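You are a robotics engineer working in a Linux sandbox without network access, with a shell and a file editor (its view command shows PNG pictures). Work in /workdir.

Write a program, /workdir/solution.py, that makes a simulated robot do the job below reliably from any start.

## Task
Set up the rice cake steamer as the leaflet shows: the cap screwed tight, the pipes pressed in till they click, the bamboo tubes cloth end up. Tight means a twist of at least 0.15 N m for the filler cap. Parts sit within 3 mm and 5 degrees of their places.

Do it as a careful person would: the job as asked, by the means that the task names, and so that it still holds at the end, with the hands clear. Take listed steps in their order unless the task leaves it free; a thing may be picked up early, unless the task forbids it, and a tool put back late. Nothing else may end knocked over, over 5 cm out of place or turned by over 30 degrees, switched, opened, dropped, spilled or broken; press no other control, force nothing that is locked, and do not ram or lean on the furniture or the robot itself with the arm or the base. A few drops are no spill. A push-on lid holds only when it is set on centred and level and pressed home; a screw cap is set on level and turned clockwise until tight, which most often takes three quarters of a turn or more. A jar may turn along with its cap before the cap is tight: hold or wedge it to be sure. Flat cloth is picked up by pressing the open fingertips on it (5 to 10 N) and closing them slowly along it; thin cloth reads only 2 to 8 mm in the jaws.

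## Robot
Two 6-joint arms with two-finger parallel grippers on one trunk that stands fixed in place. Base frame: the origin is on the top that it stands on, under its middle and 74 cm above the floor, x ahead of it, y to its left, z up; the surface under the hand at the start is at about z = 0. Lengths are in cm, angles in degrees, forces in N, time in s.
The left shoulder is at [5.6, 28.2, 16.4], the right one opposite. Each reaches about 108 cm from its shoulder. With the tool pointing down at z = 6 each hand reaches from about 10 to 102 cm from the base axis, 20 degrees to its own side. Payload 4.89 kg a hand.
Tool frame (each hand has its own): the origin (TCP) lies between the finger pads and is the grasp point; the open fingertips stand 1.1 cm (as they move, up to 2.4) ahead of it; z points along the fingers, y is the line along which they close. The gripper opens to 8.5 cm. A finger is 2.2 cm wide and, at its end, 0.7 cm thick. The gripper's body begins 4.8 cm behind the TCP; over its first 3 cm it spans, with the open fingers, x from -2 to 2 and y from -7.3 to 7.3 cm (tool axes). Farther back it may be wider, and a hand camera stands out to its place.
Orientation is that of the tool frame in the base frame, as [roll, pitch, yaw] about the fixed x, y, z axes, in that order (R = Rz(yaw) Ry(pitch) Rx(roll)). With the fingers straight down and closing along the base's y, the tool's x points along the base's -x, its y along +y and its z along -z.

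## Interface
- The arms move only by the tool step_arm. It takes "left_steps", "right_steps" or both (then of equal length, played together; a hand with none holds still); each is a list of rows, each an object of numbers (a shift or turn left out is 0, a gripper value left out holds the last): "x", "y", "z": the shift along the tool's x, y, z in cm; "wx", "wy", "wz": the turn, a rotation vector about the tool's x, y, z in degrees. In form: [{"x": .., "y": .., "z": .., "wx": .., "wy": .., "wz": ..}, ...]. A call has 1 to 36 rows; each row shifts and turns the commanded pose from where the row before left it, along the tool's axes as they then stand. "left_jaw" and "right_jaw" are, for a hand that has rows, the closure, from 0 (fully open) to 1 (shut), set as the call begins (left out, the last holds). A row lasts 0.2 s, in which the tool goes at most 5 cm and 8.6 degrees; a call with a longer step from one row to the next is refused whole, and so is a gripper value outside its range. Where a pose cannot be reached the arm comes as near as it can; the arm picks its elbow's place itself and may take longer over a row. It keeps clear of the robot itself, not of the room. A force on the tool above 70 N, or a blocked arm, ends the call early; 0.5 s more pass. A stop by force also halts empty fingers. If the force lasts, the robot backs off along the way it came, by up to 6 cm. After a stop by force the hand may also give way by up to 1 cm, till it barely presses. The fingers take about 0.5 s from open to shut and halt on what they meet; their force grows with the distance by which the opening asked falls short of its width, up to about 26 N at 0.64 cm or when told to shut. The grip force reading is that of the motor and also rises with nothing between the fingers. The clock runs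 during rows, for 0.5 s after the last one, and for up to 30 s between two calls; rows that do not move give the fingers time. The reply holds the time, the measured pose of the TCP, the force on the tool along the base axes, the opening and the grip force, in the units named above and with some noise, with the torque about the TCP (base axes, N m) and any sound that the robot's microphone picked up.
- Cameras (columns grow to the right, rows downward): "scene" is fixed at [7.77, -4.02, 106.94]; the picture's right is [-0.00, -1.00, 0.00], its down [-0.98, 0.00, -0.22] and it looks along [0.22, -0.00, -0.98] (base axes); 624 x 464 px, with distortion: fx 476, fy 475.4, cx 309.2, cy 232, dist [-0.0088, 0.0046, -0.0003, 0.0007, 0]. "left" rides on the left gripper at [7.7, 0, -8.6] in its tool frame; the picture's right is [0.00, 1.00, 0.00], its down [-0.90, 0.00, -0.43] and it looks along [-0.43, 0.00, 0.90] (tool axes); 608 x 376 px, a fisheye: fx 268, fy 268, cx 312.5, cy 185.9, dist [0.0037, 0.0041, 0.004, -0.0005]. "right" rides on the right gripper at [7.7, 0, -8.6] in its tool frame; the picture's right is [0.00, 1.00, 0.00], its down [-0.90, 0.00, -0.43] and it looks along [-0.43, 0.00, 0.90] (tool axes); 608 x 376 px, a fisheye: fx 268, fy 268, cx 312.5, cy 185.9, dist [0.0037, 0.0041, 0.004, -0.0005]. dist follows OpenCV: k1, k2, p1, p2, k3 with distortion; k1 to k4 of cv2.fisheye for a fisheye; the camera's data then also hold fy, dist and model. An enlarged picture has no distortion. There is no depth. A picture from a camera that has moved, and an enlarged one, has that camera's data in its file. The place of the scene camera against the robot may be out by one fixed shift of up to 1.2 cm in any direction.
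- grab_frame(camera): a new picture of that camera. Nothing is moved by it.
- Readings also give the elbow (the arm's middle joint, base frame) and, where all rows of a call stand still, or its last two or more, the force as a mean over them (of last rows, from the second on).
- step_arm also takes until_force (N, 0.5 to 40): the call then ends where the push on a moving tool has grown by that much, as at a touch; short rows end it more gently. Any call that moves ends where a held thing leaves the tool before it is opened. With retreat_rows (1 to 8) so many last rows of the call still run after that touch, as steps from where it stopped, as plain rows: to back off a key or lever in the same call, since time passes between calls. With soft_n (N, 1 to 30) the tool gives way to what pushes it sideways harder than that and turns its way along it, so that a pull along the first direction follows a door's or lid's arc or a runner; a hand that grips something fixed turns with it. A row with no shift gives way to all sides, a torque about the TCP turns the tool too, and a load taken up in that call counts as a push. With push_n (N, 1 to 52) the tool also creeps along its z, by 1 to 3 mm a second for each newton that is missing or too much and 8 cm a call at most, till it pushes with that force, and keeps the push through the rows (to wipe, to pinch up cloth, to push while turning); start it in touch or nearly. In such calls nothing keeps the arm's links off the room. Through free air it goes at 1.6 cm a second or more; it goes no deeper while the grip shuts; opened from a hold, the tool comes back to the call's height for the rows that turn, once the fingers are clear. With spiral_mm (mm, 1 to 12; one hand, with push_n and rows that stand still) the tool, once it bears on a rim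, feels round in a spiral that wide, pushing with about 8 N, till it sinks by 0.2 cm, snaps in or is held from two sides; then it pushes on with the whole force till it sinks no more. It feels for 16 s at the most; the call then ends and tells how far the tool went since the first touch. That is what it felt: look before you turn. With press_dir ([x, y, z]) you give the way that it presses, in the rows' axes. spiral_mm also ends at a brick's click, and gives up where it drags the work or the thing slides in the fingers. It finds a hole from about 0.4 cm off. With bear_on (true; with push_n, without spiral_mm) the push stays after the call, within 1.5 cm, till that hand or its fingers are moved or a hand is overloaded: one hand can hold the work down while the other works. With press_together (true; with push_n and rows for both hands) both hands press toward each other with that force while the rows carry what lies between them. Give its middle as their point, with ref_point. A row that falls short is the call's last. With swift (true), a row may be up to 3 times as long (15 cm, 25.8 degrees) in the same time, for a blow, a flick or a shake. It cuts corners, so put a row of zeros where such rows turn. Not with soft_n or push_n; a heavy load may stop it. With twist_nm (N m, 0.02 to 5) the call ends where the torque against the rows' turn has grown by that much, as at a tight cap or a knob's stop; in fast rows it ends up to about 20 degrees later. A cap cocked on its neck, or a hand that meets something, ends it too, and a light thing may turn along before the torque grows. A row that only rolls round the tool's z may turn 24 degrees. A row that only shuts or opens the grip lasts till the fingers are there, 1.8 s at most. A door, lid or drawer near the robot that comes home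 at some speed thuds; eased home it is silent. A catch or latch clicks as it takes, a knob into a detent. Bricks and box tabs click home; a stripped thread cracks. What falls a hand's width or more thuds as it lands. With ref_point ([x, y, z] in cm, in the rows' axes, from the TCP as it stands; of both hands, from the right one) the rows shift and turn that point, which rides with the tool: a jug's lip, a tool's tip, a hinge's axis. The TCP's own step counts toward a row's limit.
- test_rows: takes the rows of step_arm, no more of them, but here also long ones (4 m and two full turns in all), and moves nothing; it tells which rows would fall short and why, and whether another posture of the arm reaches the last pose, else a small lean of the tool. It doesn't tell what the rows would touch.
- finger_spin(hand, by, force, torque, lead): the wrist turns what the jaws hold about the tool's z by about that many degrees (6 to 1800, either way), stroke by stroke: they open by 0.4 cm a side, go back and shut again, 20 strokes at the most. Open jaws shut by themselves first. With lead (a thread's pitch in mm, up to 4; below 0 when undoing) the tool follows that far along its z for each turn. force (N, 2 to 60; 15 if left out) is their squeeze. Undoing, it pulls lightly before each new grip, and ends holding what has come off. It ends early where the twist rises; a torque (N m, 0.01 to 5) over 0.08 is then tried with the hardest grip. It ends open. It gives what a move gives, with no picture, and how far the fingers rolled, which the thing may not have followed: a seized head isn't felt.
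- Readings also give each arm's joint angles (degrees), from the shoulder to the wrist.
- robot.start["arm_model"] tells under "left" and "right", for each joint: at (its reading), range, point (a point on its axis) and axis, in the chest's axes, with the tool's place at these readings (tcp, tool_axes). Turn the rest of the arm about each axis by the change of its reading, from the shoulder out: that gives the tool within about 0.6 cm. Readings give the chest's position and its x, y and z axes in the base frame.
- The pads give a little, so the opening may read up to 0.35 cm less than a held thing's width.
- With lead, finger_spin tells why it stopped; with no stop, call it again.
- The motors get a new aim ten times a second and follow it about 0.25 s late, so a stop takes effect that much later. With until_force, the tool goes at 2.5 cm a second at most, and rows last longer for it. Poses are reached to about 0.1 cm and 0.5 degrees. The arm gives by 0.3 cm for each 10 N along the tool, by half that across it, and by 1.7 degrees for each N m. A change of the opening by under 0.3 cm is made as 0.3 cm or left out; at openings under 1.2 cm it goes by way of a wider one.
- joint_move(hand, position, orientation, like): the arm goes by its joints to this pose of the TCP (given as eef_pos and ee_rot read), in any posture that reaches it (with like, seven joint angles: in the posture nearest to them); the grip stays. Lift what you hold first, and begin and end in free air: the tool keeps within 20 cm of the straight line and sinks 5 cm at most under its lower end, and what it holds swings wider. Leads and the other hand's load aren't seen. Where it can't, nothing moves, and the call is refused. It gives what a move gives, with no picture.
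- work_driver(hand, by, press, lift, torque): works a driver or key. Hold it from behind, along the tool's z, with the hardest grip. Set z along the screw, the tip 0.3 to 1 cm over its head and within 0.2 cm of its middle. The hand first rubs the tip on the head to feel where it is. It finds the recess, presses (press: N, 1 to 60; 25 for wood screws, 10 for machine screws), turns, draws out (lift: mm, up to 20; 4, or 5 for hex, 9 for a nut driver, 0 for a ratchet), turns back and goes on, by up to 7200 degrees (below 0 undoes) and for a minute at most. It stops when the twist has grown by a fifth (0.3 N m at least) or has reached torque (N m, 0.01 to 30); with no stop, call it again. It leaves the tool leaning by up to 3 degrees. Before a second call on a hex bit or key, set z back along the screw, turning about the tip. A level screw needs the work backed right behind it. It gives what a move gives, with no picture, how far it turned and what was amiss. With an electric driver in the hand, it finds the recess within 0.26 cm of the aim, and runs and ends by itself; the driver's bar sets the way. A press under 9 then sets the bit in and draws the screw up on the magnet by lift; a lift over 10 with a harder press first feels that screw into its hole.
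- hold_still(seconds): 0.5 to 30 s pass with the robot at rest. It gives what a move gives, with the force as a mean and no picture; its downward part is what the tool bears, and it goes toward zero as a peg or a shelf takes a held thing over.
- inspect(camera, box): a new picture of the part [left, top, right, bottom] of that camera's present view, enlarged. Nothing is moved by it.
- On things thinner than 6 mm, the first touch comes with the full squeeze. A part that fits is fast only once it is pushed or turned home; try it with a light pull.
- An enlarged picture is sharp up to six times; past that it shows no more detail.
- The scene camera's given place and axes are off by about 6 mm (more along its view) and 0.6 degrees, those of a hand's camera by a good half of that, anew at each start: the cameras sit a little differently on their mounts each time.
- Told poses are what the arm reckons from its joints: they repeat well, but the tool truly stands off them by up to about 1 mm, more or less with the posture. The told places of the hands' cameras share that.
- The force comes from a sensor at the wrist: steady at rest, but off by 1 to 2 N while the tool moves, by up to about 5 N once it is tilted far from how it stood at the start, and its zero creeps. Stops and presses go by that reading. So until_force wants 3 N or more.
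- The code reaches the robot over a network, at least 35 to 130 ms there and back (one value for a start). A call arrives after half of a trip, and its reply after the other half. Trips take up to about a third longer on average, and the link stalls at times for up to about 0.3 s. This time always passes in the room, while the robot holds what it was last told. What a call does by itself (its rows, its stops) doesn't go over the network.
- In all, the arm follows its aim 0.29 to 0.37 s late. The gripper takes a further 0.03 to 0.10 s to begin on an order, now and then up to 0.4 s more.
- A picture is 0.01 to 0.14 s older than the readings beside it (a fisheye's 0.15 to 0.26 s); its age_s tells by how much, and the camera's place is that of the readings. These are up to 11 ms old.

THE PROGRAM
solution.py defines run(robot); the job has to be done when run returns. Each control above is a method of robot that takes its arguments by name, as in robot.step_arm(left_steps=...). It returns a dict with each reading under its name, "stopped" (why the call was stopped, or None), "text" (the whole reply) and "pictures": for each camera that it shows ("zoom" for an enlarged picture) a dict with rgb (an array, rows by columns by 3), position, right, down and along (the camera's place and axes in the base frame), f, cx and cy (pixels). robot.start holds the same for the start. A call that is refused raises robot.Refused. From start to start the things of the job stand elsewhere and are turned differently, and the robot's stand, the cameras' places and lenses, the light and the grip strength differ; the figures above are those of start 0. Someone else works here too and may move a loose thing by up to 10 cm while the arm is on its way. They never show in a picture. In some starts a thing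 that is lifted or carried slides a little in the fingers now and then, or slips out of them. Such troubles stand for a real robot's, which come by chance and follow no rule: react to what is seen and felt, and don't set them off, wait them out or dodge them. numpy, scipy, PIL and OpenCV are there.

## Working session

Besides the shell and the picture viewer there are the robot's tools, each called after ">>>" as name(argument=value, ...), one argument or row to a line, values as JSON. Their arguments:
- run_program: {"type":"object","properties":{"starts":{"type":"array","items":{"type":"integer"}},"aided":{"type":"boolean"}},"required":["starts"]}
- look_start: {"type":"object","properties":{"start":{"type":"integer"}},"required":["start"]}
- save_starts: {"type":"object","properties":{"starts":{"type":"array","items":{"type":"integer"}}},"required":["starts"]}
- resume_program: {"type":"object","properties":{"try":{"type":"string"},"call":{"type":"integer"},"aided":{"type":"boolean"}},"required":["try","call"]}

Start 0 reads:
t: 0.0
left_eef_pos: [55.74, 27.23, 34.57]
left_ee_rot: [179.9, 0.0, -180.0]
left_ft_force: [0.0, 0.0, 0.0]
left_moment: [0.0, 0.0, 0.0]
left_width: 8.51
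left_grasp_force: 0.1
left_joint angles: [1.6, 1.3, 0.0, 88.8, 90.1, 90.1, 1.6]
left_elbow: [6.89, 41.3, 58.92]
right_eef_pos: [54.59, -12.94, 29.59]
right_ee_rot: [180.0, 0.1, -179.9]
right_ft_force: [0.0, 0.0, 0.0]
right_moment: [0.0, 0.0, 0.0]
right_width: 8.51
right_grasp_force: 0.2
right_joint angles: [17.2, 8.1, 0.0, 88.7, 97.0, 90.1, 17.1]
right_elbow: [11.59, -39.5, 58.49]
chest position: [0.0, -0.0, 16.41]
chest axes: [[1.0, 0.0004, 0.0], [-0.0004, 1.0, 0.0], [0.0, 0.0, 1.0]]
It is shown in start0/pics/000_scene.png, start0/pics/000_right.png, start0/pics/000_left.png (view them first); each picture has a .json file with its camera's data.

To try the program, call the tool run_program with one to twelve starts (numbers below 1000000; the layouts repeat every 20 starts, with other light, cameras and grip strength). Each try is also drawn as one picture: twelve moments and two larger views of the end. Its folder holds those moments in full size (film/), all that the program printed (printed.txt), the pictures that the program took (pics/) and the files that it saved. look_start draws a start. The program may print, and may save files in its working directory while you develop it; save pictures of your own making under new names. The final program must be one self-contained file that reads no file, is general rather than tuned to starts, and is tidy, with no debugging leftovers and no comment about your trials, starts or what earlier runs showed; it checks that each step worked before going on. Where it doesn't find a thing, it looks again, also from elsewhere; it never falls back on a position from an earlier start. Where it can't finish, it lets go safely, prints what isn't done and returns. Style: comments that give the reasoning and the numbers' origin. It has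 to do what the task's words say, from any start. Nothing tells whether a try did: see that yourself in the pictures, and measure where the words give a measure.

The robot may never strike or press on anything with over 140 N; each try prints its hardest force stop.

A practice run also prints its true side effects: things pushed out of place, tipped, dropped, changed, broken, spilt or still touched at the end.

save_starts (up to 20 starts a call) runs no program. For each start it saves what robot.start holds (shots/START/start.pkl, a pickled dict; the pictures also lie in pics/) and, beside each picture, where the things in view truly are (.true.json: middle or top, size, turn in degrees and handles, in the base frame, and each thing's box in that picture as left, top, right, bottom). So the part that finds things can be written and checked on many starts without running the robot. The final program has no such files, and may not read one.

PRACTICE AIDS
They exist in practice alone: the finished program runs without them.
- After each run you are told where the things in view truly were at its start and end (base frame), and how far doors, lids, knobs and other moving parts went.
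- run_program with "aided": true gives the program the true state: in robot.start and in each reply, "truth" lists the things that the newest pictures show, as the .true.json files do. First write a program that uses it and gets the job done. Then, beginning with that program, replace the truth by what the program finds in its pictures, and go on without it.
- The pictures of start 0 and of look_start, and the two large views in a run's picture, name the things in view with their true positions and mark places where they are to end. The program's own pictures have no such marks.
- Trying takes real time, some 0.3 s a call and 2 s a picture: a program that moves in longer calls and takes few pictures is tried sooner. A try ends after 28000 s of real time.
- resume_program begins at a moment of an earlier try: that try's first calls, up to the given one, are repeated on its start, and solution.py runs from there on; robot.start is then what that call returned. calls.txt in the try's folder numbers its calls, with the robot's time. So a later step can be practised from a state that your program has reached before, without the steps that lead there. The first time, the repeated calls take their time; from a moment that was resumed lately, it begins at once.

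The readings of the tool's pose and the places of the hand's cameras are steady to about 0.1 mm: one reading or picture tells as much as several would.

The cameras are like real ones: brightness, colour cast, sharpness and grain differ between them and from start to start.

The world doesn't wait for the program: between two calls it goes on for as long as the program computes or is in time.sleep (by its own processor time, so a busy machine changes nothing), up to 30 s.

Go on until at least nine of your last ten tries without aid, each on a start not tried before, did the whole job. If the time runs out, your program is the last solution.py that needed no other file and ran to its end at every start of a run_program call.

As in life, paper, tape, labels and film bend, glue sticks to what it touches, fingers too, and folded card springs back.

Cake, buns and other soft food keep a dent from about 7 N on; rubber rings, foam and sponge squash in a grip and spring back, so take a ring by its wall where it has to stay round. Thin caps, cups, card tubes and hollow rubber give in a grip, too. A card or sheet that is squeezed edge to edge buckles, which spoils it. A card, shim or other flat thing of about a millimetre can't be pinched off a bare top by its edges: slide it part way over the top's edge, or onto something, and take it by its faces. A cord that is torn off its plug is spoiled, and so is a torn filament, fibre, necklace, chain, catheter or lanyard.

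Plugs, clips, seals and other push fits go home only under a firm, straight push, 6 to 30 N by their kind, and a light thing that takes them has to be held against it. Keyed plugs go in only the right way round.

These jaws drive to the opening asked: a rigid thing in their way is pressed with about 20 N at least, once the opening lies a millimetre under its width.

```bash
cd /workdir; ls -laR . | head -50; cat start0/pics/*.json; nproc; python3 -c "import cv2, scipy, numpy; print(cv2.__version__, scipy.__version__, numpy.__version__)"
```

```text
.:
total 16
drwxr-xr-x  4 agent agent 4096 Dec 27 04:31 .
drwxr-xr-x 22 root  root  4096 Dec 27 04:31 ..
drwxr-xr-x  2 agent agent 4096 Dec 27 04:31 pics
drwxr-xr-x  3 agent agent 4096 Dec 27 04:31 start0

./pics:
total 8
drwxr-xr-x 2 agent agent 4096 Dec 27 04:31 .
drwxr-xr-x 4 agent agent 4096 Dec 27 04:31 ..

./start0:
total 12
drwxr-xr-x 3 agent agent 4096 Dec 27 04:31 .
drwxr-xr-x 4 agent agent 4096 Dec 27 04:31 ..
drwxr-xr-x 2 agent agent 4096 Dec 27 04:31 pics

./start0/pics:
total 1116
drwxr-xr-x 2 agent agent   4096 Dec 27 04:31 .
drwxr-xr-x 3 agent agent   4096 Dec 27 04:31 ..
-rw-r--r-- 1 agent agent    263 Jan  1  1970 000_left.json
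-rw-r--r-- 1 agent agent 324803 Jan  1  1970 000_left.png
-rw-r--r-- 1 agent agent    266 Jan  1  1970 000_right.json
-rw-r--r-- 1 agent agent 371151 Jan  1  1970 000_right.png
-rw-r--r-- 1 agent agent    272 Jan  1  1970 000_scene.json
-rw-r--r-- 1 agent agent 421560 Jan  1  1970 000_scene.png
{"position": [48.1, 27.21, 43.24], "right": [-0.0009, 1.0, 0.0018], "down": [0.9029, -0.0, 0.4299], "along": [0.4299, 0.002, -0.9029], "f": 268.0, "cx": 312.5, "cy": 185.9, "fy": 268.0, "dist": [0.0037, 0.0041, 0.004, -0.0005], "model": "fisheye", "age_s": 0.171}{"position": [46.81, -12.95, 38.23], "right": [-0.0029, 1.0, -0.0001], "down": [0.9019, 0.0027, 0.432], "along": [0.432, 0.0012, -0.9019], "f": 268.0, "cx": 312.5, "cy": 185.9, "fy": 268.0, "dist": [0.0037, 0.0041, 0.004, -0.0005], "model": "fisheye", "age_s": 0.26}{"position": [7.77, -4.02, 106.94], "right": [-0.0033, -1.0, 0.0], "down": [-0.9761, 0.0032, -0.2175], "along": [0.2174, -0.0007, -0.9761], "f": 476.0, "cx": 309.2, "cy": 232.0, "fy": 475.4, "dist": [-0.0088, 0.0046, -0.0003, 0.0007, 0], "model": "radial", "age_s": 0.088}2
4.12.0 1.16.1 2.3.5
```

View /workdir/start0/pics/000_scene.png

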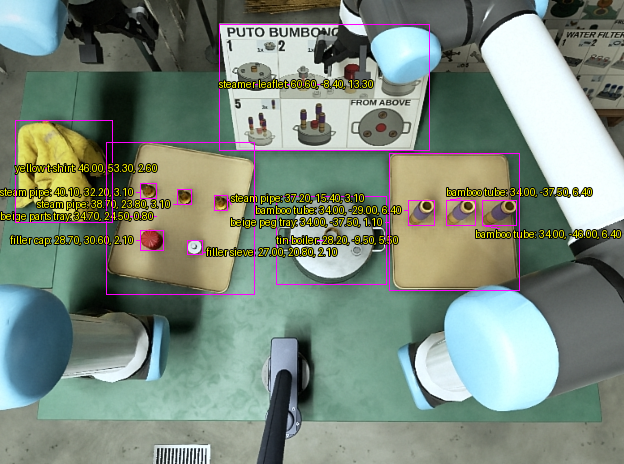

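View /workdir/start0/pics/000_right.png

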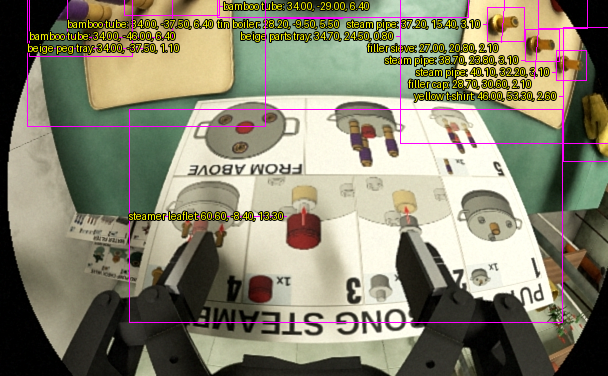

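View /workdir/start0/pics/000_left.png

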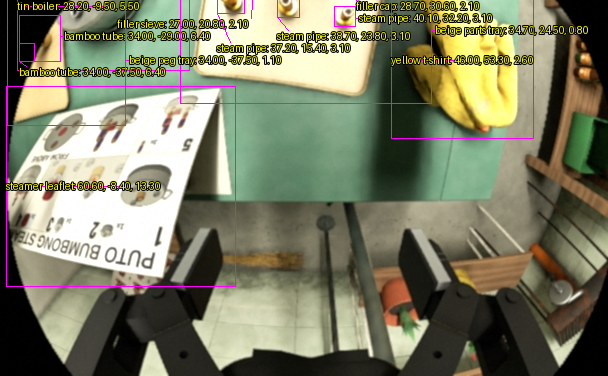

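>>> save_starts(
  starts=[0,1,2,3,4,5,6,7,8,9,10,11,12,13,14,15,16,17,18,19],
)

```text
shots/0: start.pkl, pics/000_scene.true.json, pics/000_right.true.json, pics/000_left.true.json
shots/1: start.pkl, pics/000_scene.true.json, pics/000_right.true.json, pics/000_left.true.json
shots/2: start.pkl, pics/000_scene.true.json, pics/000_right.true.json, pics/000_left.true.json
shots/3: start.pkl, pics/000_scene.true.json, pics/000_right.true.json, pics/000_left.true.json
shots/4: start.pkl, pics/000_scene.true.json, pics/000_right.true.json, pics/000_left.true.json
shots/5: start.pkl, pics/000_scene.true.json, pics/000_right.true.json, pics/000_left.true.json
shots/6: start.pkl, pics/000_scene.true.json, pics/000_right.true.json, pics/000_left.true.json
shots/7: start.pkl, pics/000_scene.true.json, pics/000_right.true.json, pics/000_left.true.json
shots/8: start.pkl, pics/000_scene.true.json, pics/000_right.true.json, pics/000_left.true.json
shots/9: start.pkl, pics/000_scene.true.json, pics/000_right.true.json, pics/000_left.true.json
shots/10: start.pkl, pics/000_scene.true.json, pics/000_right.true.json, pics/000_left.true.json
shots/11: start.pkl, pics/000_scene.true.json, pics/000_right.true.json, pics/000_left.true.json
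shots/12: start.pkl, pics/000_scene.true.json, pics/000_right.true.json, pics/000_left.true.json
shots/13: start.pkl, pics/000_scene.true.json, pics/000_right.true.json, pics/000_left.true.json
shots/14: start.pkl, pics/000_scene.true.json, pics/000_right.true.json, pics/000_left.true.json
shots/15: start.pkl, pics/000_scene.true.json, pics/000_right.true.json, pics/000_left.true.json
shots/16: start.pkl, pics/000_scene.true.json, pics/000_right.true.json, pics/000_left.true.json
shots/17: start.pkl, pics/000_scene.true.json, pics/000_right.true.json, pics/000_left.true.json
shots/18: start.pkl, pics/000_scene.true.json, pics/000_right.true.json, pics/000_left.true.json
shots/19: start.pkl, pics/000_scene.true.json, pics/000_right.true.json, pics/000_left.true.json
```

```bash
cd /workdir; ls shots/0 shots/0/pics; cat shots/0/pics/000_scene.true.json; python3 -c "
import pickle
s=pickle.load(open('shots/0/start.pkl','rb'))
for k,v in s.items():
    if k=='pictures':
        for c,p in v.items(): print(c,{a:(b if a!='rgb' else b.shape) for a,b in p.items()})
    else: print(k,':',v)
"
```

```text
shots/0:
pics
start.pkl

shots/0/pics:
000_left.json
000_left.png
000_left.true.json
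000_right.json
000_right.png
000_right.true.json
000_scene.json
000_scene.png
000_scene.true.json
{"time_s": 0.0, "things": [{"name": "tin boiler", "centre": [28.2, -9.5, 5.5], "size": [24.2, 18.0, 10.9], "yaw": -90.0, "tilt": 0, "foot_top_z": [0.0, 10.9], "box": [276, 196, 386, 284]}, {"name": "bamboo tube", "centre": [34.0, -29.0, 6.4], "size": [3.2, 3.2, 12.0], "yaw": -90.0, "tilt": 0, "foot_top_z": [0.4, 12.4], "box": [408, 200, 434, 225]}, {"name": "bamboo tube", "centre": [34.0, -37.5, 6.4], "size": [3.2, 3.2, 12.0], "yaw": -90.0, "tilt": 0, "foot_top_z": [0.4, 12.4], "box": [446, 200, 475, 225]}, {"name": "bamboo tube", "centre": [34.0, -46.0, 6.4], "size": [3.2, 3.2, 12.0], "yaw": -90.0, "tilt": 0, "foot_top_z": [0.4, 12.4], "box": [482, 200, 516, 225]}, {"name": "filler sieve", "centre": [27.0, 20.8, 2.1], "size": [3.0, 3.0, 3.4], "yaw": -100.0, "tilt": 0, "foot_top_z": [0.4, 3.8], "box": [187, 240, 202, 254]}, {"name": "steam pipe", "centre": [40.1, 32.2, 3.1], "size": [2.9, 2.9, 5.1], "yaw": -100.0, "tilt": 0, "foot_top_z": [0.5, 5.6], "box": [140, 183, 156, 198]}, {"name": "steam pipe", "centre": [38.7, 23.8, 3.1], "size": [2.9, 2.9, 5.1], "yaw": -100.0, "tilt": 0, "foot_top_z": [0.5, 5.6], "box": [177, 189, 191, 204]}, {"name": "steam pipe", "centre": [37.2, 15.4, 3.1], "size": [2.9, 2.9, 5.1], "yaw": -100.0, "tilt": 0, "foot_top_z": [0.5, 5.6], "box": [214, 195, 227, 210]}, {"name": "filler cap", "centre": [28.7, 30.6, 2.1], "size": [4.1, 4.1, 3.4], "yaw": -100.0, "tilt": 0, "foot_top_z": [0.4, 3.8], "box": [140, 230, 163, 250]}, {"name": "steamer leaflet", "centre": [60.6, -8.4, 13.3], "size": [42.0, 19.3, 26.5], "yaw": -90.0, "tilt": 0, "foot_top_z": [0.0, 26.5], "box": [219, 24, 429, 150]}, {"name": "beige parts tray", "centre": [34.7, 24.5, 0.8], "size":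 [28.0, 32.0, 1.6], "yaw": -100.0, "tilt": 0, "foot_top_z": [0.0, 1.6], "box": [106, 142, 254, 294]}, {"name": "yellow t-shirt", "centre": [46.0, 53.3, 2.6], "corners": [[33.8, 46.1, 0.2], [50.5, 44.5, 0.5], [55.3, 60.1, 3.3], [36.3, 62.9, 1.4]], "top_z": 7.8, "own_corners": [[42.5, 55.0, 0.2], [41.1, 53.1, 0.2], [45.9, 44.7, 0.1], [37.3, 63.0, 0.1]], "lies_open": 0.24, "neck": [47.0, 58.7, 0.2], "box": [15, 120, 112, 222]}, {"name": "beige peg tray", "centre": [34.0, -37.5, 1.1], "size": [28.0, 32.0, 2.2], "yaw": -90.0, "tilt": 0, "foot_top_z": [0.0, 2.2], "box": [389, 153, 519, 290]}]}stopped : None
text : t: 0.0
left_eef_pos: [55.74, 27.23, 34.57]
left_ee_rot: [179.9, 0.0, -180.0]
left_ft_force: [0.0, 0.0, 0.0]
left_moment: [0.0, 0.0, 0.0]
left_width: 8.51
left_grasp_force: 0.1
left_joint angles: [1.6, 1.3, 0.0, 88.8, 90.1, 90.1, 1.6]
left_elbow: [6.89, 41.3, 58.92]
right_eef_pos: [54.59, -12.94, 29.59]
right_ee_rot: [180.0, 0.1, -179.9]
right_ft_force: [0.0, 0.0, 0.0]
right_moment: [0.0, 0.0, 0.0]
right_width: 8.51
right_grasp_force: 0.2
right_joint angles: [17.2, 8.1, 0.0, 88.7, 97.0, 90.1, 17.1]
right_elbow: [11.59, -39.5, 58.49]
chest position: [0.0, -0.0, 16.41]
chest axes: [[1.0, 0.0004, 0.0], [-0.0004, 1.0, 0.0], [0.0, 0.0, 1.0]]
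t : 0.0
left_eef_pos : [55.74, 27.23, 34.57]
left_ee_rot : [179.9, 0.0, -180.0]
left_ft_force : [0.0, 0.0, 0.0]
left_moment : [0.0, 0.0, 0.0]
left_width : 8.51
left_grasp_force : 0.1
left_joint angles : [1.6, 1.3, 0.0, 88.8, 90.1, 90.1, 1.6]
left_elbow : [6.89, 41.3, 58.92]
right_eef_pos : [54.59, -12.94, 29.59]
right_ee_rot : [180.0, 0.1, -179.9]
right_ft_force : [0.0, 0.0, 0.0]
right_moment : [0.0, 0.0, 0.0]
right_width : 8.51
right_grasp_force : 0.2
right_joint angles : [17.2, 8.1, 0.0, 88.7, 97.0, 90.1, 17.1]
right_elbow : [11.59, -39.5, 58.49]
chest position : [0.0, -0.0, 16.41]
chest axes : [[1.0, 0.0004, 0.0], [-0.0004, 1.0, 0.0], [0.0, 0.0, 1.0]]
scene {'position': array([  7.77,  -4.02, 106.94]), 'right': array([-0.0033, -1.    ,  0.    ]), 'down': array([-0.9761,  0.0032, -0.2175]), 'along': array([ 2.174e-01, -7.000e-04, -9.761e-01]), 'f': 476.0, 'cx': 309.2, 'cy': 232.0, 'fy': 475.4, 'dist': array([-0.0088,  0.0046, -0.0003,  0.0007,  0.    ]), 'model': 'radial', 'age_s': 0.088, 'rgb': (464, 624, 3)}
right {'position': array([ 46.81, -12.95,  38.23]), 'right': array([-2.9e-03,  1.0e+00, -1.0e-04]), 'down': array([0.9019, 0.0027, 0.432 ]), 'along': array([ 0.432 ,  0.0012, -0.9019]), 'f': 268.0, 'cx': 312.5, 'cy': 185.9, 'fy': 268.0, 'dist': array([ 0.0037,  0.0041,  0.004 , -0.0005]), 'model': 'fisheye', 'age_s': 0.26, 'rgb': (376, 608, 3)}
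left {'position': array([48.1 , 27.21, 43.24]), 'right': array([-9.0e-04,  1.0e+00,  1.8e-03]), 'down': array([ 0.9029, -0.    ,  0.4299]), 'along': array([ 0.4299,  0.002 , -0.9029]), 'f': 268.0, 'cx': 312.5, 'cy': 185.9, 'fy': 268.0, 'dist': array([ 0.0037,  0.0041,  0.004 , -0.0005]), 'model': 'fisheye', 'age_s': 0.171, 'rgb': (376, 608, 3)}
arm_model : {'left': {'at': [1.63, 1.31, 0.0, 88.82, 90.12, 90.1, 1.6], 'range': [[-170.0, 170.0], [-95.0, 112.0], [0.0, 0.0], [2.0, 164.0], [-66.0, 273.0], [-170.0, 170.0], [-175.0, 175.0]], 'point': [[6.0, 42.0, 0.0], [5.61, 28.21, 0.0], [5.61, 28.21, 0.0], [6.95, 41.27, 42.49], [46.14, 40.16, 42.4], [45.78, 27.47, 42.4], [55.77, 27.2, 32.4]], 'axis': [[0.0, 0.0, -1.0], [0.0284, 0.9996, 0.0], [0.0, 0.0, 0.0], [0.0284, 0.9996, 0.0], [-0.0284, -0.9996, 0.0], [0.9996, -0.0284, -0.0002], [0.0002, -0.0017, 1.0]], 'slides': [False, False, False, False, False, False, False], 'tcp': [55.77, 27.22, 18.2], 'tool_axes': [[-1.0, 0.0005, 0.0002], [0.0005, 1.0, 0.0017], [-0.0002, 0.0017, -1.0]]}, 'right': {'at': [17.18, 8.15, 0.0, 88.75, 97.01, 90.05, 17.09], 'range': [[-170.0, 170.0], [-95.0, 112.0], [0.0, 0.0], [2.0, 164.0], [-66.0, 273.0], [-170.0, 170.0], [-175.0, 175.0]], 'point': [[6.0, -42.0, 0.0], [1.92, -28.82, 0.0], [1.92, -28.82, 0.0], [11.55, -39.55, 42.07], [48.73, -28.06, 37.37], [44.98, -15.92, 37.37], [54.55, -12.97, 27.39]], 'axis': [[0.0, 0.0, 1.0], [-0.2954, 0.9554, 0.0], [0.0, 0.0, 0.0], [-0.2954, 0.9554, 0.0], [0.2954, -0.9554, 0.0], [-0.9554, -0.2954, -0.002], [0.0022, -0.0003, -1.0]], 'slides': [False, False, False, False, False, False, False], 'tcp': [54.58, -12.98, 13.19], 'tool_axes': [[-1.0, -0.0015, -0.0022], [-0.0015, 1.0, -0.0003], [0.0022, -0.0003, -1.0]]}}
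```

```bash
cd /workdir; mkdir -p view; python3 -c "
import pickle,numpy as np,cv2
ims=[pickle.load(open(f'shots/{i}/start.pkl','rb'))['pictures']['scene']['rgb'] for i in range(20)]
for k in range(0,20,6):
    sub=ims[k:k+6]
    while len(sub)<6: sub.append(np.zeros_like(ims[0]))
    sub=[cv2.putText(s.copy(),str(k+j),(10,30),0,1,(255,0,0),2) for j,s in enumerate(sub)]
    m=np.vstack([np.hstack(sub[:3]),np.hstack(sub[3:])])
    cv2.imwrite(f'view/m{k}.png',m[...,::-1])
"
```

```text
(no output)
```

View /workdir/view/m0.png

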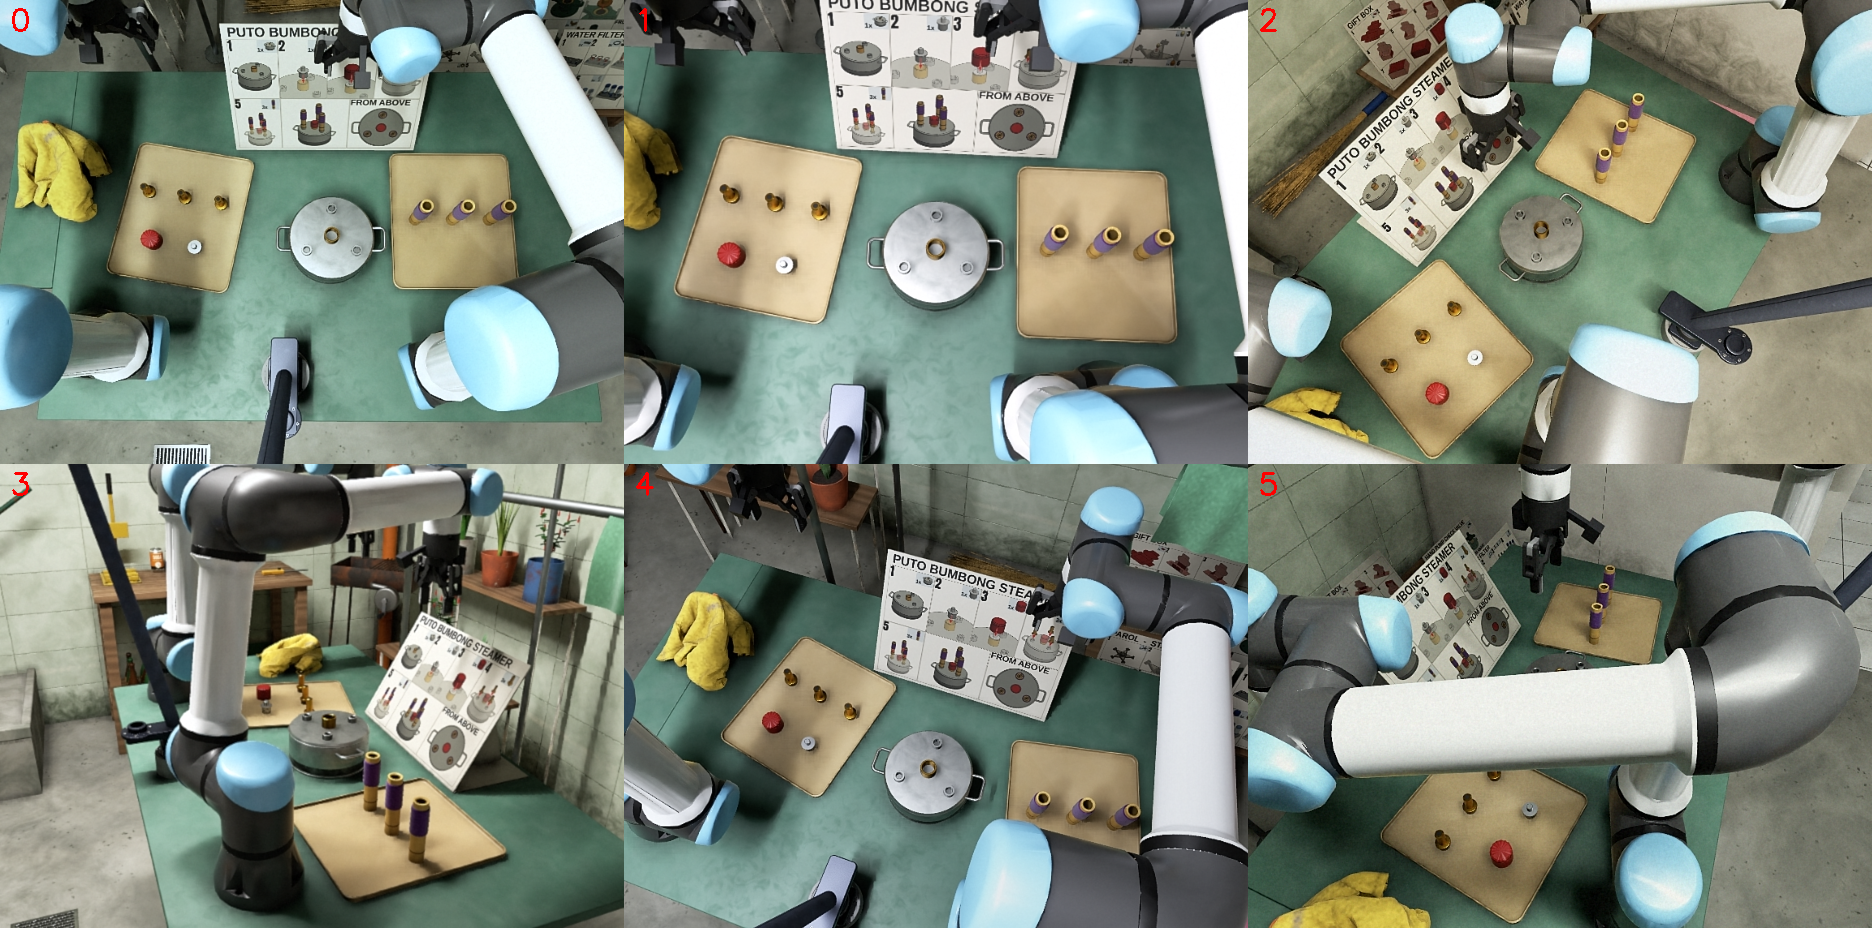

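View /workdir/view/m6.png

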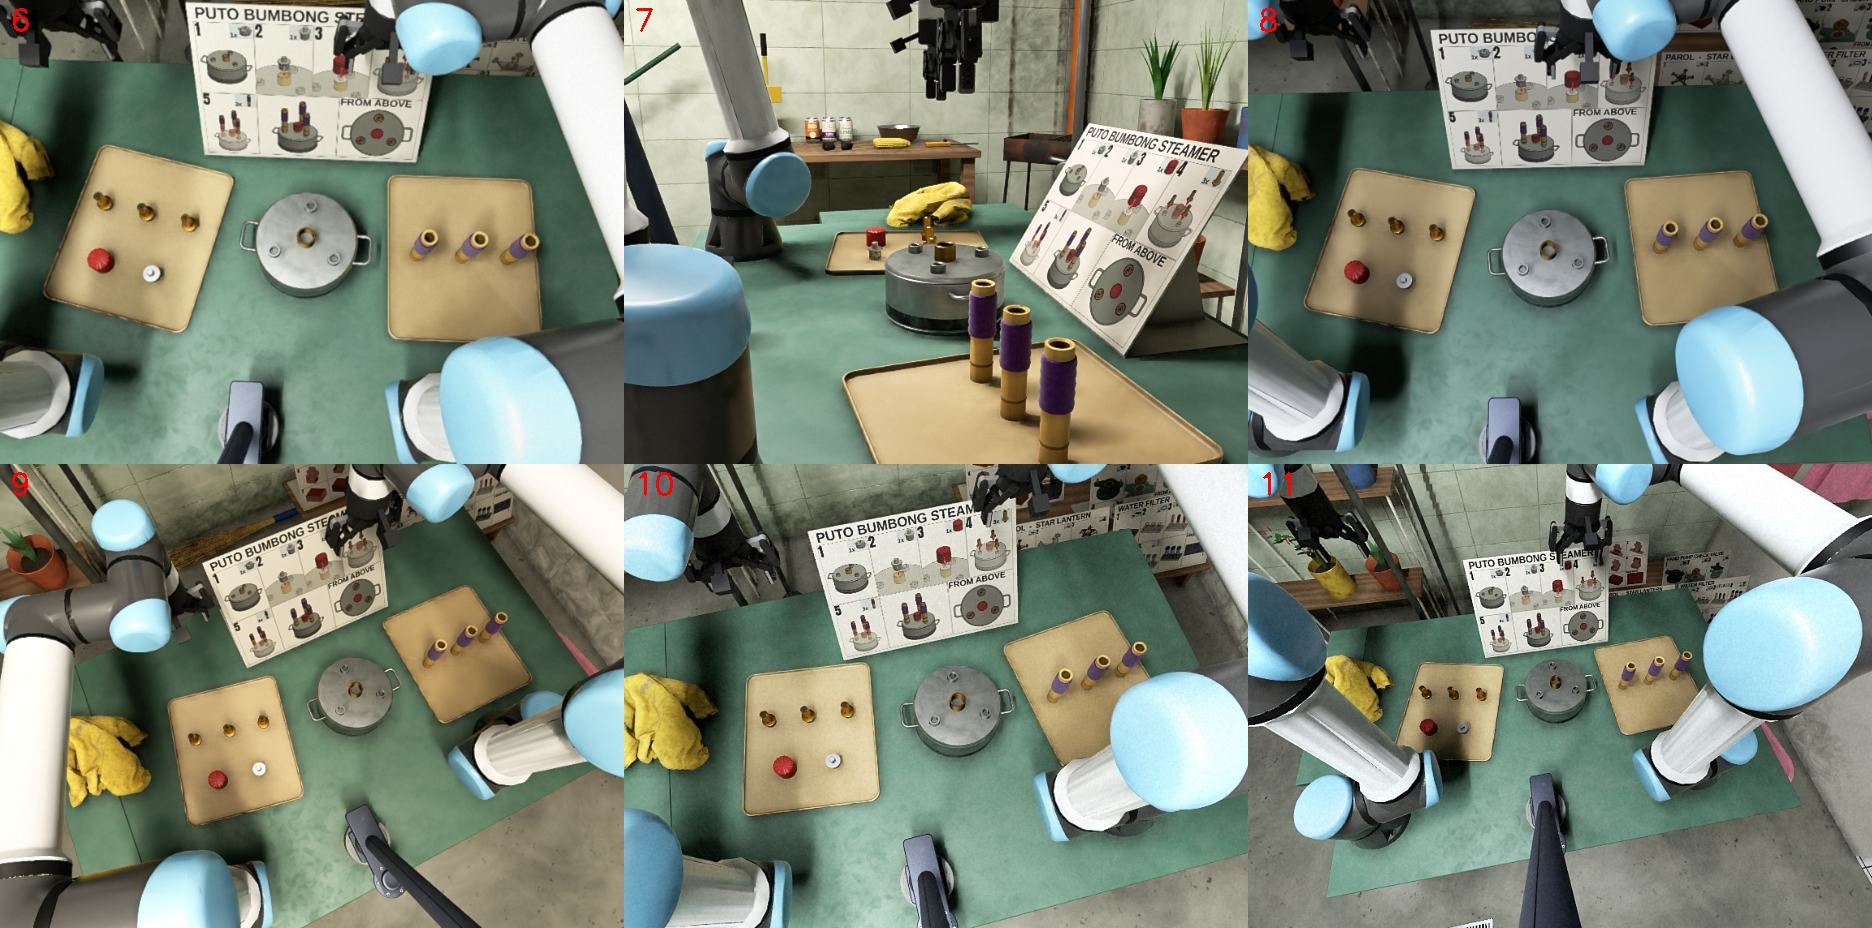

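View /workdir/view/m12.png

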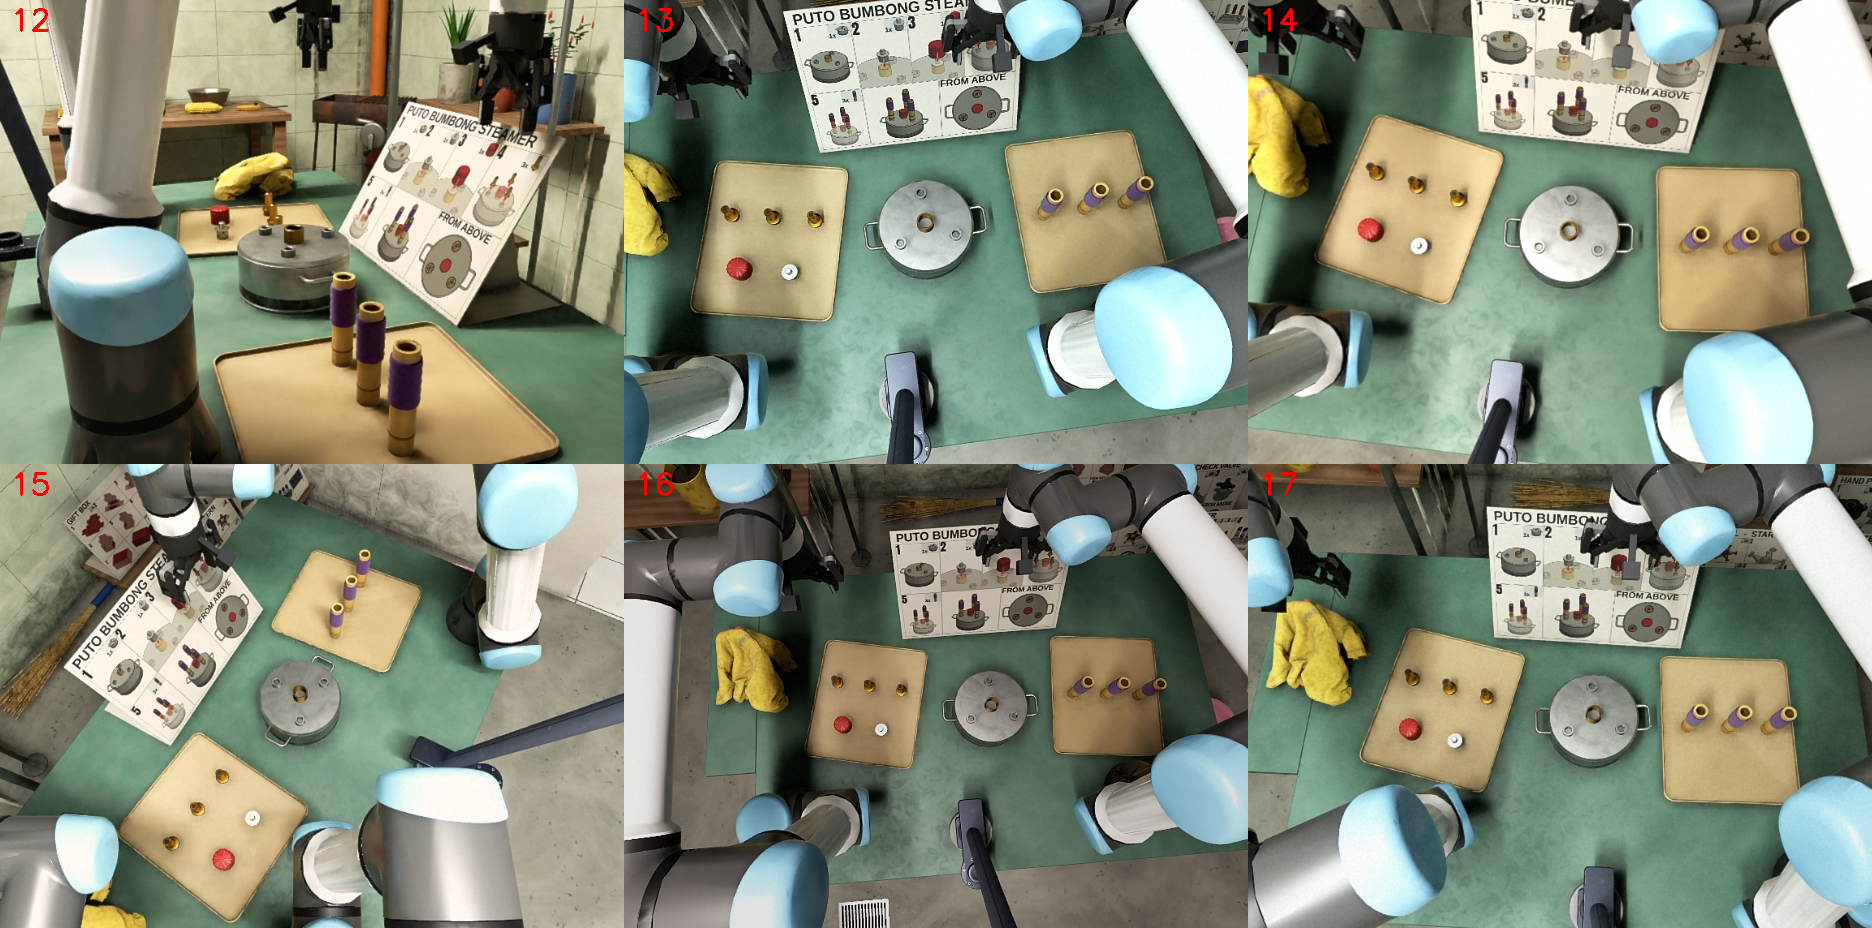

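```bash
cd /workdir; python3 -c "
import json,pickle
for i in range(20):
    t=json.load(open(f'shots/{i}/pics/000_scene.true.json'))['things']
    s=pickle.load(open(f'shots/{i}/start.pkl','rb'))
    print(i, s['left_eef_pos'], s['right_eef_pos'], s['pictures']['scene']['position'], s['chest position'])
    print('   ', '; '.join(f\"{x['name'].replace('bamboo ','').replace('filler ','').replace('steam ','')} {x['centre']} {x.get('yaw','')}\" + (str(x.get('size')) if i in (1,2,3) or x['name'] in ('tin boiler',) else '') for x in t))
"
```

```text
0 [55.74, 27.23, 34.57] [54.59, -12.94, 29.59] [  7.77  -4.02 106.94] [0.0, -0.0, 16.41]
    tin boiler [28.2, -9.5, 5.5] -90.0[24.2, 18.0, 10.9]; tube [34.0, -29.0, 6.4] -90.0; tube [34.0, -37.5, 6.4] -90.0; tube [34.0, -46.0, 6.4] -90.0; sieve [27.0, 20.8, 2.1] -100.0; pipe [40.1, 32.2, 3.1] -100.0; pipe [38.7, 23.8, 3.1] -100.0; pipe [37.2, 15.4, 3.1] -100.0; cap [28.7, 30.6, 2.1] -100.0; steamer leaflet [60.6, -8.4, 13.3] -90.0; beige parts tray [34.7, 24.5, 0.8] -100.0; yellow t-shirt [46.0, 53.3, 2.6] ; beige peg tray [34.0, -37.5, 1.1] -90.0
1 [52.3, 20.27, 32.08] [50.94, -23.58, 36.5] [  7.05 -14.19 105.27] [-0.01, -0.0, 16.4]
    tin boiler [29.7, -12.4, 5.5] -88.0[24.2, 18.0, 10.9]; tube [32.8, -32.5, 6.4] -90.0[3.2, 3.2, 12.0]; tube [32.9, -41.0, 6.4] -90.0[3.2, 3.2, 12.0]; tube [32.9, -49.5, 6.4] -90.0[3.2, 3.2, 12.0]; sieve [27.3, 14.5, 2.1] -98.0[3.0, 3.0, 3.4]; pipe [40.2, 26.2, 3.1] -98.0[2.9, 2.9, 5.1]; pipe [38.9, 17.8, 3.1] -98.0[2.9, 2.9, 5.1]; pipe [37.7, 9.4, 3.1] -98.0[2.9, 2.9, 5.1]; cap [28.8, 24.3, 2.1] -98.0[4.1, 4.1, 3.4]; steamer leaflet [60.6, -13.4, 13.3] -90.0[42.0, 19.3, 26.5]; beige parts tray [35.0, 18.4, 0.8] -98.0[28.0, 32.0, 1.6]; yellow t-shirt [46.0, 48.3, 2.6] None; beige peg tray [32.9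, -41.0, 1.1] -90.0[28.0, 32.0, 2.2]
2 [52.23, 44.18, 27.88] [47.48, -0.45, 27.86] [  9.34  31.33 103.4 ] [-0.02, 0.02, 16.4]
    tin boiler [36.2, 1.9, 5.5] -93.0[24.2, 18.0, 10.9]; tube [35.2, -20.3, 6.4] -84.0[3.2, 3.2, 12.0]; tube [36.1, -28.7, 6.4] -84.0[3.2, 3.2, 12.0]; tube [37.1, -37.2, 6.4] -84.0[3.2, 3.2, 12.0]; sieve [32.2, 30.4, 2.1] -100.0[3.0, 3.0, 3.4]; pipe [45.4, 41.8, 3.1] -100.0[2.9, 2.9, 5.1]; pipe [43.9, 33.5, 3.1] -100.0[2.9, 2.9, 5.1]; pipe [42.5, 25.1, 3.1] -100.0[2.9, 2.9, 5.1]; cap [33.9, 40.3, 2.1] -100.0[4.1, 4.1, 3.4]; steamer leaflet [65.6, 1.6, 13.3] -90.0[42.0, 19.3, 26.5]; yellow t-shirt [51.0, 63.3, 2.6] None; beige parts tray [40.0, 34.2, 0.8] -100.0[28.0, 32.0, 1.6]; beige peg tray [36.1, -28.7, 1.1] -84.0[28.0, 32.0, 2.2]
3 [58.97, 35.64, 38.18] [54.85, -11.98, 35.39] [ -15.75 -120.23   69.27] [0.0, 0.01, 16.39]
    tin boiler [32.5, -8.0, 5.5] -86.0[24.2, 18.0, 10.9]; tube [32.5, -29.8, 6.4] -88.0[3.2, 3.2, 12.0]; tube [32.8, -38.3, 6.4] -88.0[3.2, 3.2, 12.0]; tube [33.1, -46.8, 6.4] -88.0[3.2, 3.2, 12.0]; sieve [26.6, 20.3, 2.1] -103.0[3.0, 3.0, 3.4]; pipe [40.4, 30.9, 3.1] -103.0[2.9, 2.9, 5.1]; pipe [38.4, 22.6, 3.1] -103.0[2.9, 2.9, 5.1]; pipe [36.5, 14.4, 3.1] -103.0[2.9, 2.9, 5.1]; cap [28.9, 30.0, 2.1] -103.0[4.1, 4.1, 3.4]; steamer leaflet [60.7, -9.5, 13.3] -90.0[42.0, 19.3, 26.5]; yellow t-shirt [46.0, 53.3, 2.6] None
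4 [57.72, 30.7, 36.8] [54.8, -25.8, 31.0] [ -1.33 -19.4  109.1 ] [-0.0, -0.02, 16.39]
    tin boiler [28.9, -8.9, 5.5] -88.0[24.2, 18.0, 10.9]; tube [29.7, -31.9, 6.4] -79.0; tube [31.3, -40.2, 6.4] -79.0; tube [32.8, -48.6, 6.4] -79.0; sieve [28.1, 18.8, 2.1] -102.0; pipe [41.7, 29.7, 3.1] -102.0; pipe [39.9, 21.4, 3.1] -102.0; pipe [38.2, 13.1, 3.1] -102.0; cap [30.2, 28.6, 2.1] -102.0; steamer leaflet [60.6, -8.4, 13.3] -90.0; beige peg tray [31.3, -40.2, 1.1] -79.0; yellow t-shirt [46.0, 53.3, 2.6] ; beige parts tray [36.0, 22.2, 0.8] -102.0
5 [53.65, 45.15, 28.97] [38.76, 2.57, 36.66] [11.39 65.47 85.45] [-0.01, -0.02, 16.4]
    tin boiler [35.7, 2.3, 5.5] -88.0[24.2, 18.0, 10.9]; tube [35.1, -21.2, 6.4] -84.0; tube [36.0, -29.6, 6.4] -84.0; tube [36.9, -38.1, 6.4] -84.0; sieve [31.0, 31.2, 2.1] -98.0; pipe [43.7, 43.0, 3.1] -98.0; pipe [42.6, 34.6, 3.1] -98.0; pipe [41.4, 26.2, 3.1] -98.0; cap [32.4, 41.1, 2.1] -98.0; yellow t-shirt [51.0, 63.3, 2.6] ; beige parts tray [38.6, 35.2, 0.8] -98.0; steamer leaflet [65.6, 1.6, 13.3] -90.0
6 [50.64, 24.28, 35.64] [52.88, -18.86, 30.82] [  3.33 -10.09 104.9 ] [-0.02, 0.01, 16.39]
    tin boiler [31.9, -8.4, 5.5] -95.0[24.2, 18.0, 10.9]; tube [32.0, -29.2, 6.4] -90.0; tube [32.0, -37.7, 6.4] -90.0; tube [32.0, -46.2, 6.4] -90.0; sieve [26.0, 19.7, 2.1] -102.0; pipe [39.6, 30.5, 3.1] -102.0; pipe [37.8, 22.2, 3.1] -102.0; pipe [36.0, 13.9, 3.1] -102.0; cap [28.1, 29.4, 2.1] -102.0; steamer leaflet [60.6, -8.4, 13.3] -90.0; beige parts tray [33.9, 23.1, 0.8] -102.0; beige peg tray [32.0, -37.7, 1.1] -90.0; yellow t-shirt [46.0, 53.3, 2.6] 
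7 [47.22, 46.85, 31.23] [38.83, 0.63, 34.1] [ 14.44 -83.93  36.34] [0.0, -0.0, 16.4]
    tin boiler [37.5, 1.2, 5.5] -84.0[24.2, 18.0, 10.9]; tube [36.3, -20.7, 6.4] -85.0; tube [37.1, -29.2, 6.4] -85.0; tube [37.9, -37.6, 6.4] -85.0; sieve [31.1, 29.9, 2.1] -99.0; pipe [44.2, 41.4, 3.1] -99.0; pipe [42.8, 33.0, 3.1] -99.0; pipe [41.4, 24.6, 3.1] -99.0; cap [32.7, 39.7, 2.1] -99.0; yellow t-shirt [51.0, 63.3, 2.6] ; beige parts tray [38.8, 33.7, 0.8] -99.0; steamer leaflet [65.6, 1.6, 13.3] -90.0
8 [63.35, 27.42, 30.87] [54.33, -14.04, 36.35] [  3.12  -7.66 105.34] [0.01, -0.0, 16.4]
    tin boiler [33.8, -8.0, 5.5] -85.0[24.2, 18.0, 10.9]; tube [36.8, -30.9, 6.4] -87.0; tube [37.3, -39.4, 6.4] -87.0; tube [37.8, -47.9, 6.4] -87.0; sieve [30.4, 20.7, 2.1] -102.0; pipe [44.1, 31.5, 3.1] -102.0; pipe [42.3, 23.2, 3.1] -102.0; pipe [40.5, 14.9, 3.1] -102.0; cap [32.6, 30.4, 2.1] -102.0; steamer leaflet [65.6, -8.4, 13.3] -90.0; beige parts tray [38.3, 24.1, 0.8] -102.0; yellow t-shirt [51.0, 53.3, 2.6] 
9 [53.63, 16.39, 27.65] [51.73, -21.7, 33.4] [  7.23  10.3  103.41] [0.01, 0.02, 16.39]
    tin boiler [31.1, -12.7, 5.5] -93.0[24.2, 18.0, 10.9]; tube [31.5, -35.4, 6.4] -90.0; tube [31.5, -43.9, 6.4] -90.0; tube [31.4, -52.4, 6.4] -90.0; sieve [25.4, 15.2, 2.1] -101.0; pipe [38.8, 26.4, 3.1] -101.0; pipe [37.1, 18.0, 3.1] -101.0; pipe [35.5, 9.7, 3.1] -101.0; cap [27.3, 25.1, 2.1] -101.0; steamer leaflet [60.6, -13.4, 13.3] -90.0; beige parts tray [33.2, 18.8, 0.8] -101.0; yellow t-shirt [46.0, 48.3, 2.6] ; beige peg tray [31.5, -43.9, 1.1] -90.0
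10 [52.74, 19.11, 31.89] [53.15, -28.48, 34.93] [ -4.65  -0.72 101.74] [-0.01, 0.0, 16.4]
    tin boiler [31.1, -13.9, 5.5] -95.0[24.2, 18.0, 10.9]; tube [30.6, -36.1, 6.4] -83.0; tube [31.8, -44.5, 6.4] -83.0; tube [32.9, -52.9, 6.4] -83.0; sieve [27.3, 13.5, 2.1] -97.0; pipe [39.8, 25.7, 3.1] -97.0; pipe [38.8, 17.2, 3.1] -97.0; pipe [37.8, 8.8, 3.1] -97.0; cap [28.4, 23.5, 2.1] -97.0; steamer leaflet [60.6, -13.4, 13.3] -90.0; beige parts tray [34.8, 17.7, 0.8] -97.0; yellow t-shirt [46.0, 48.3, 2.6] ; beige peg tray [31.8, -44.5, 1.1] -83.0
11 [63.25, 39.32, 33.57] [53.37, -17.39, 32.88] [-8.89 -1.21 82.9 ] [0.01, -0.0, 16.42]
    tin boiler [32.6, -8.0, 5.5] -90.0[24.2, 18.0, 10.9]; tube [32.8, -29.6, 6.4] -87.0; tube [33.2, -38.1, 6.4] -87.0; tube [33.6, -46.6, 6.4] -87.0; sieve [26.1, 20.1, 2.1] -102.0; pipe [39.7, 31.0, 3.1] -102.0; pipe [37.9, 22.7, 3.1] -102.0; pipe [36.1, 14.4, 3.1] -102.0; cap [28.2, 29.9, 2.1] -102.0; steamer leaflet [60.6, -8.4, 13.3] -90.0; yellow t-shirt [46.0, 53.3, 2.6] ; beige peg tray [33.2, -38.1, 1.1] -87.0
12 [52.32, 29.9, 33.02] [62.26, -21.18, 27.68] [  4.8  -91.5   42.49] [0.01, -0.0, 16.41]
    tin boiler [33.7, -8.8, 5.5] -88.0[24.2, 18.0, 10.9]; tube [31.8, -31.9, 6.4] -94.0; tube [31.3, -40.4, 6.4] -94.0; tube [30.7, -48.9, 6.4] -94.0; sieve [28.1, 18.3, 2.1] -101.0; pipe [41.4, 29.5, 3.1] -101.0; pipe [39.8, 21.2, 3.1] -101.0; pipe [38.3, 12.8, 3.1] -101.0; cap [29.9, 28.1, 2.1] -101.0; steamer leaflet [60.6, -8.4, 13.3] -90.0; beige parts tray [35.9, 21.9, 0.8] -101.0; yellow t-shirt [46.0, 53.3, 2.6] 
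13 [50.62, 24.22, 28.16] [52.3, -20.37, 28.35] [  2.57  -4.18 106.11] [-0.01, -0.01, 16.38]
    tin boiler [30.3, -7.4, 5.5] -88.0[24.2, 18.0, 10.9]; tube [31.7, -31.7, 6.4] -89.0; tube [31.8, -40.2, 6.4] -89.0; tube [31.9, -48.7, 6.4] -89.0; sieve [25.8, 20.0, 2.1] -101.0; pipe [39.2, 31.1, 3.1] -101.0; pipe [37.5, 22.7, 3.1] -101.0; pipe [35.9, 14.4, 3.1] -101.0; cap [27.7, 29.8, 2.1] -101.0; steamer leaflet [60.6, -8.4, 13.3] -90.0; beige parts tray [33.6, 23.5, 0.8] -101.0; yellow t-shirt [46.0, 53.3, 2.6] ; beige peg tray [31.8, -40.2, 1.1] -89.0
14 [47.51, 29.81, 34.01] [54.84, -12.04, 30.99] [  8.93  -8.56 106.5 ] [-0.0, 0.01, 16.4]
    tin boiler [30.5, -7.6, 5.5] -86.0[24.2, 18.0, 10.9]; tube [32.0, -30.1, 6.4] -85.0; tube [32.8, -38.6, 6.4] -85.0; tube [33.6, -47.0, 6.4] -85.0; sieve [26.1, 20.1, 2.1] -102.0; pipe [39.7, 31.0, 3.1] -102.0; pipe [37.9, 22.7, 3.1] -102.0; pipe [36.1, 14.4, 3.1] -102.0; cap [28.2, 29.9, 2.1] -102.0; steamer leaflet [60.6, -8.4, 13.3] -90.0; beige parts tray [34.0, 23.5, 0.8] -102.0; yellow t-shirt [46.0, 53.3, 2.6] 
15 [46.87, 48.84, 28.17] [56.09, -2.05, 33.1] [ 11.87  34.84 104.44] [-0.02, 0.0, 16.4]
    tin boiler [33.9, 0.5, 5.5] -92.0[24.2, 18.0, 10.9]; tube [36.1, -21.5, 6.4] -86.0; tube [36.6, -30.0, 6.4] -86.0; tube [37.2, -38.5, 6.4] -86.0; sieve [30.6, 27.8, 2.1] -96.0; pipe [42.9, 40.1, 3.1] -96.0; pipe [42.1, 31.6, 3.1] -96.0; pipe [41.2, 23.2, 3.1] -96.0; cap [31.6, 37.7, 2.1] -96.0; steamer leaflet [65.6, 1.6, 13.3] -90.0; yellow t-shirt [51.0, 63.3, 2.6] ; beige parts tray [38.1, 32.0, 0.8] -96.0
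16 [48.43, 28.34, 35.73] [54.95, -11.27, 30.3] [  9.24   8.04 105.16] [-0.01, -0.02, 16.4]
    tin boiler [28.8, -7.4, 5.5] -91.0[24.2, 18.0, 10.9]; tube [32.0, -30.4, 6.4] -96.0; tube [31.1, -38.8, 6.4] -96.0; tube [30.1, -47.3, 6.4] -96.0; sieve [26.1, 20.1, 2.1] -102.0; pipe [39.7, 31.0, 3.1] -102.0; pipe [37.9, 22.7, 3.1] -102.0; pipe [36.1, 14.4, 3.1] -102.0; cap [28.2, 29.9, 2.1] -102.0; steamer leaflet [60.5, -7.8, 13.3] -90.0; beige parts tray [34.0, 23.5, 0.8] -102.0; yellow t-shirt [46.0, 53.3, 2.6] 
17 [48.69, 49.85, 32.48] [56.09, -1.28, 33.16] [  5.73   7.91 108.83] [0.02, 0.02, 16.41]
    tin boiler [36.0, 1.7, 5.5] -85.0[24.2, 18.0, 10.9]; tube [37.0, -18.7, 6.4] -89.0; tube [37.1, -27.2, 6.4] -89.0; tube [37.3, -35.7, 6.4] -89.0; sieve [31.1, 30.1, 2.1] -102.0; pipe [44.7, 41.0, 3.1] -102.0; pipe [42.9, 32.7, 3.1] -102.0; pipe [41.1, 24.4, 3.1] -102.0; cap [33.2, 39.9, 2.1] -102.0; steamer leaflet [65.1, 3.1, 13.3] -91.0; yellow t-shirt [51.0, 63.3, 2.6] ; beige parts tray [39.0, 33.5, 0.8] -102.0
18 [51.86, 38.44, 33.33] [54.46, -13.48, 35.96] [  7.55  -6.29 108.24] [0.0, -0.01, 16.39]
    tin boiler [33.3, -3.3, 5.5] -98.0[24.2, 18.0, 10.9]; tube [36.8, -24.5, 6.4] -87.0; tube [37.3, -33.0, 6.4] -87.0; tube [37.8, -41.5, 6.4] -87.0; sieve [31.6, 24.6, 2.1] -100.0; pipe [44.8, 35.9, 3.1] -100.0; pipe [43.3, 27.6, 3.1] -100.0; pipe [41.9, 19.2, 3.1] -100.0; cap [33.4, 34.4, 2.1] -100.0; steamer leaflet [65.6, -3.4, 13.3] -90.0; yellow t-shirt [51.0, 58.3, 2.6] ; beige parts tray [39.4, 28.3, 0.8] -100.0; beige peg tray [37.3, -33.0, 1.1] -87.0
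19 [57.32, 37.52, 32.85] [54.96, -11.33, 28.16] [  5.93  -3.7  109.62] [0.0, 0.01, 16.39]
    tin boiler [37.8, -3.6, 5.5] -93.0[24.2, 18.0, 10.9]; tube [36.5, -25.0, 6.4] -91.0; tube [36.4, -33.5, 6.4] -91.0; tube [36.3, -42.0, 6.4] -91.0; sieve [31.6, 21.6, 2.1] -93.0; pipe [43.3, 34.4, 3.1] -93.0; pipe [42.8, 25.9, 3.1] -93.0; pipe [42.4, 17.5, 3.1] -93.0; cap [32.1, 31.5, 2.1] -93.0; steamer leaflet [65.6, -3.4, 13.3] -90.0; yellow t-shirt [51.0, 58.3, 2.6] ; beige parts tray [38.8, 26.2, 0.8] -93.0; beige peg tray [36.4, -33.5, 1.1] -91.0
```

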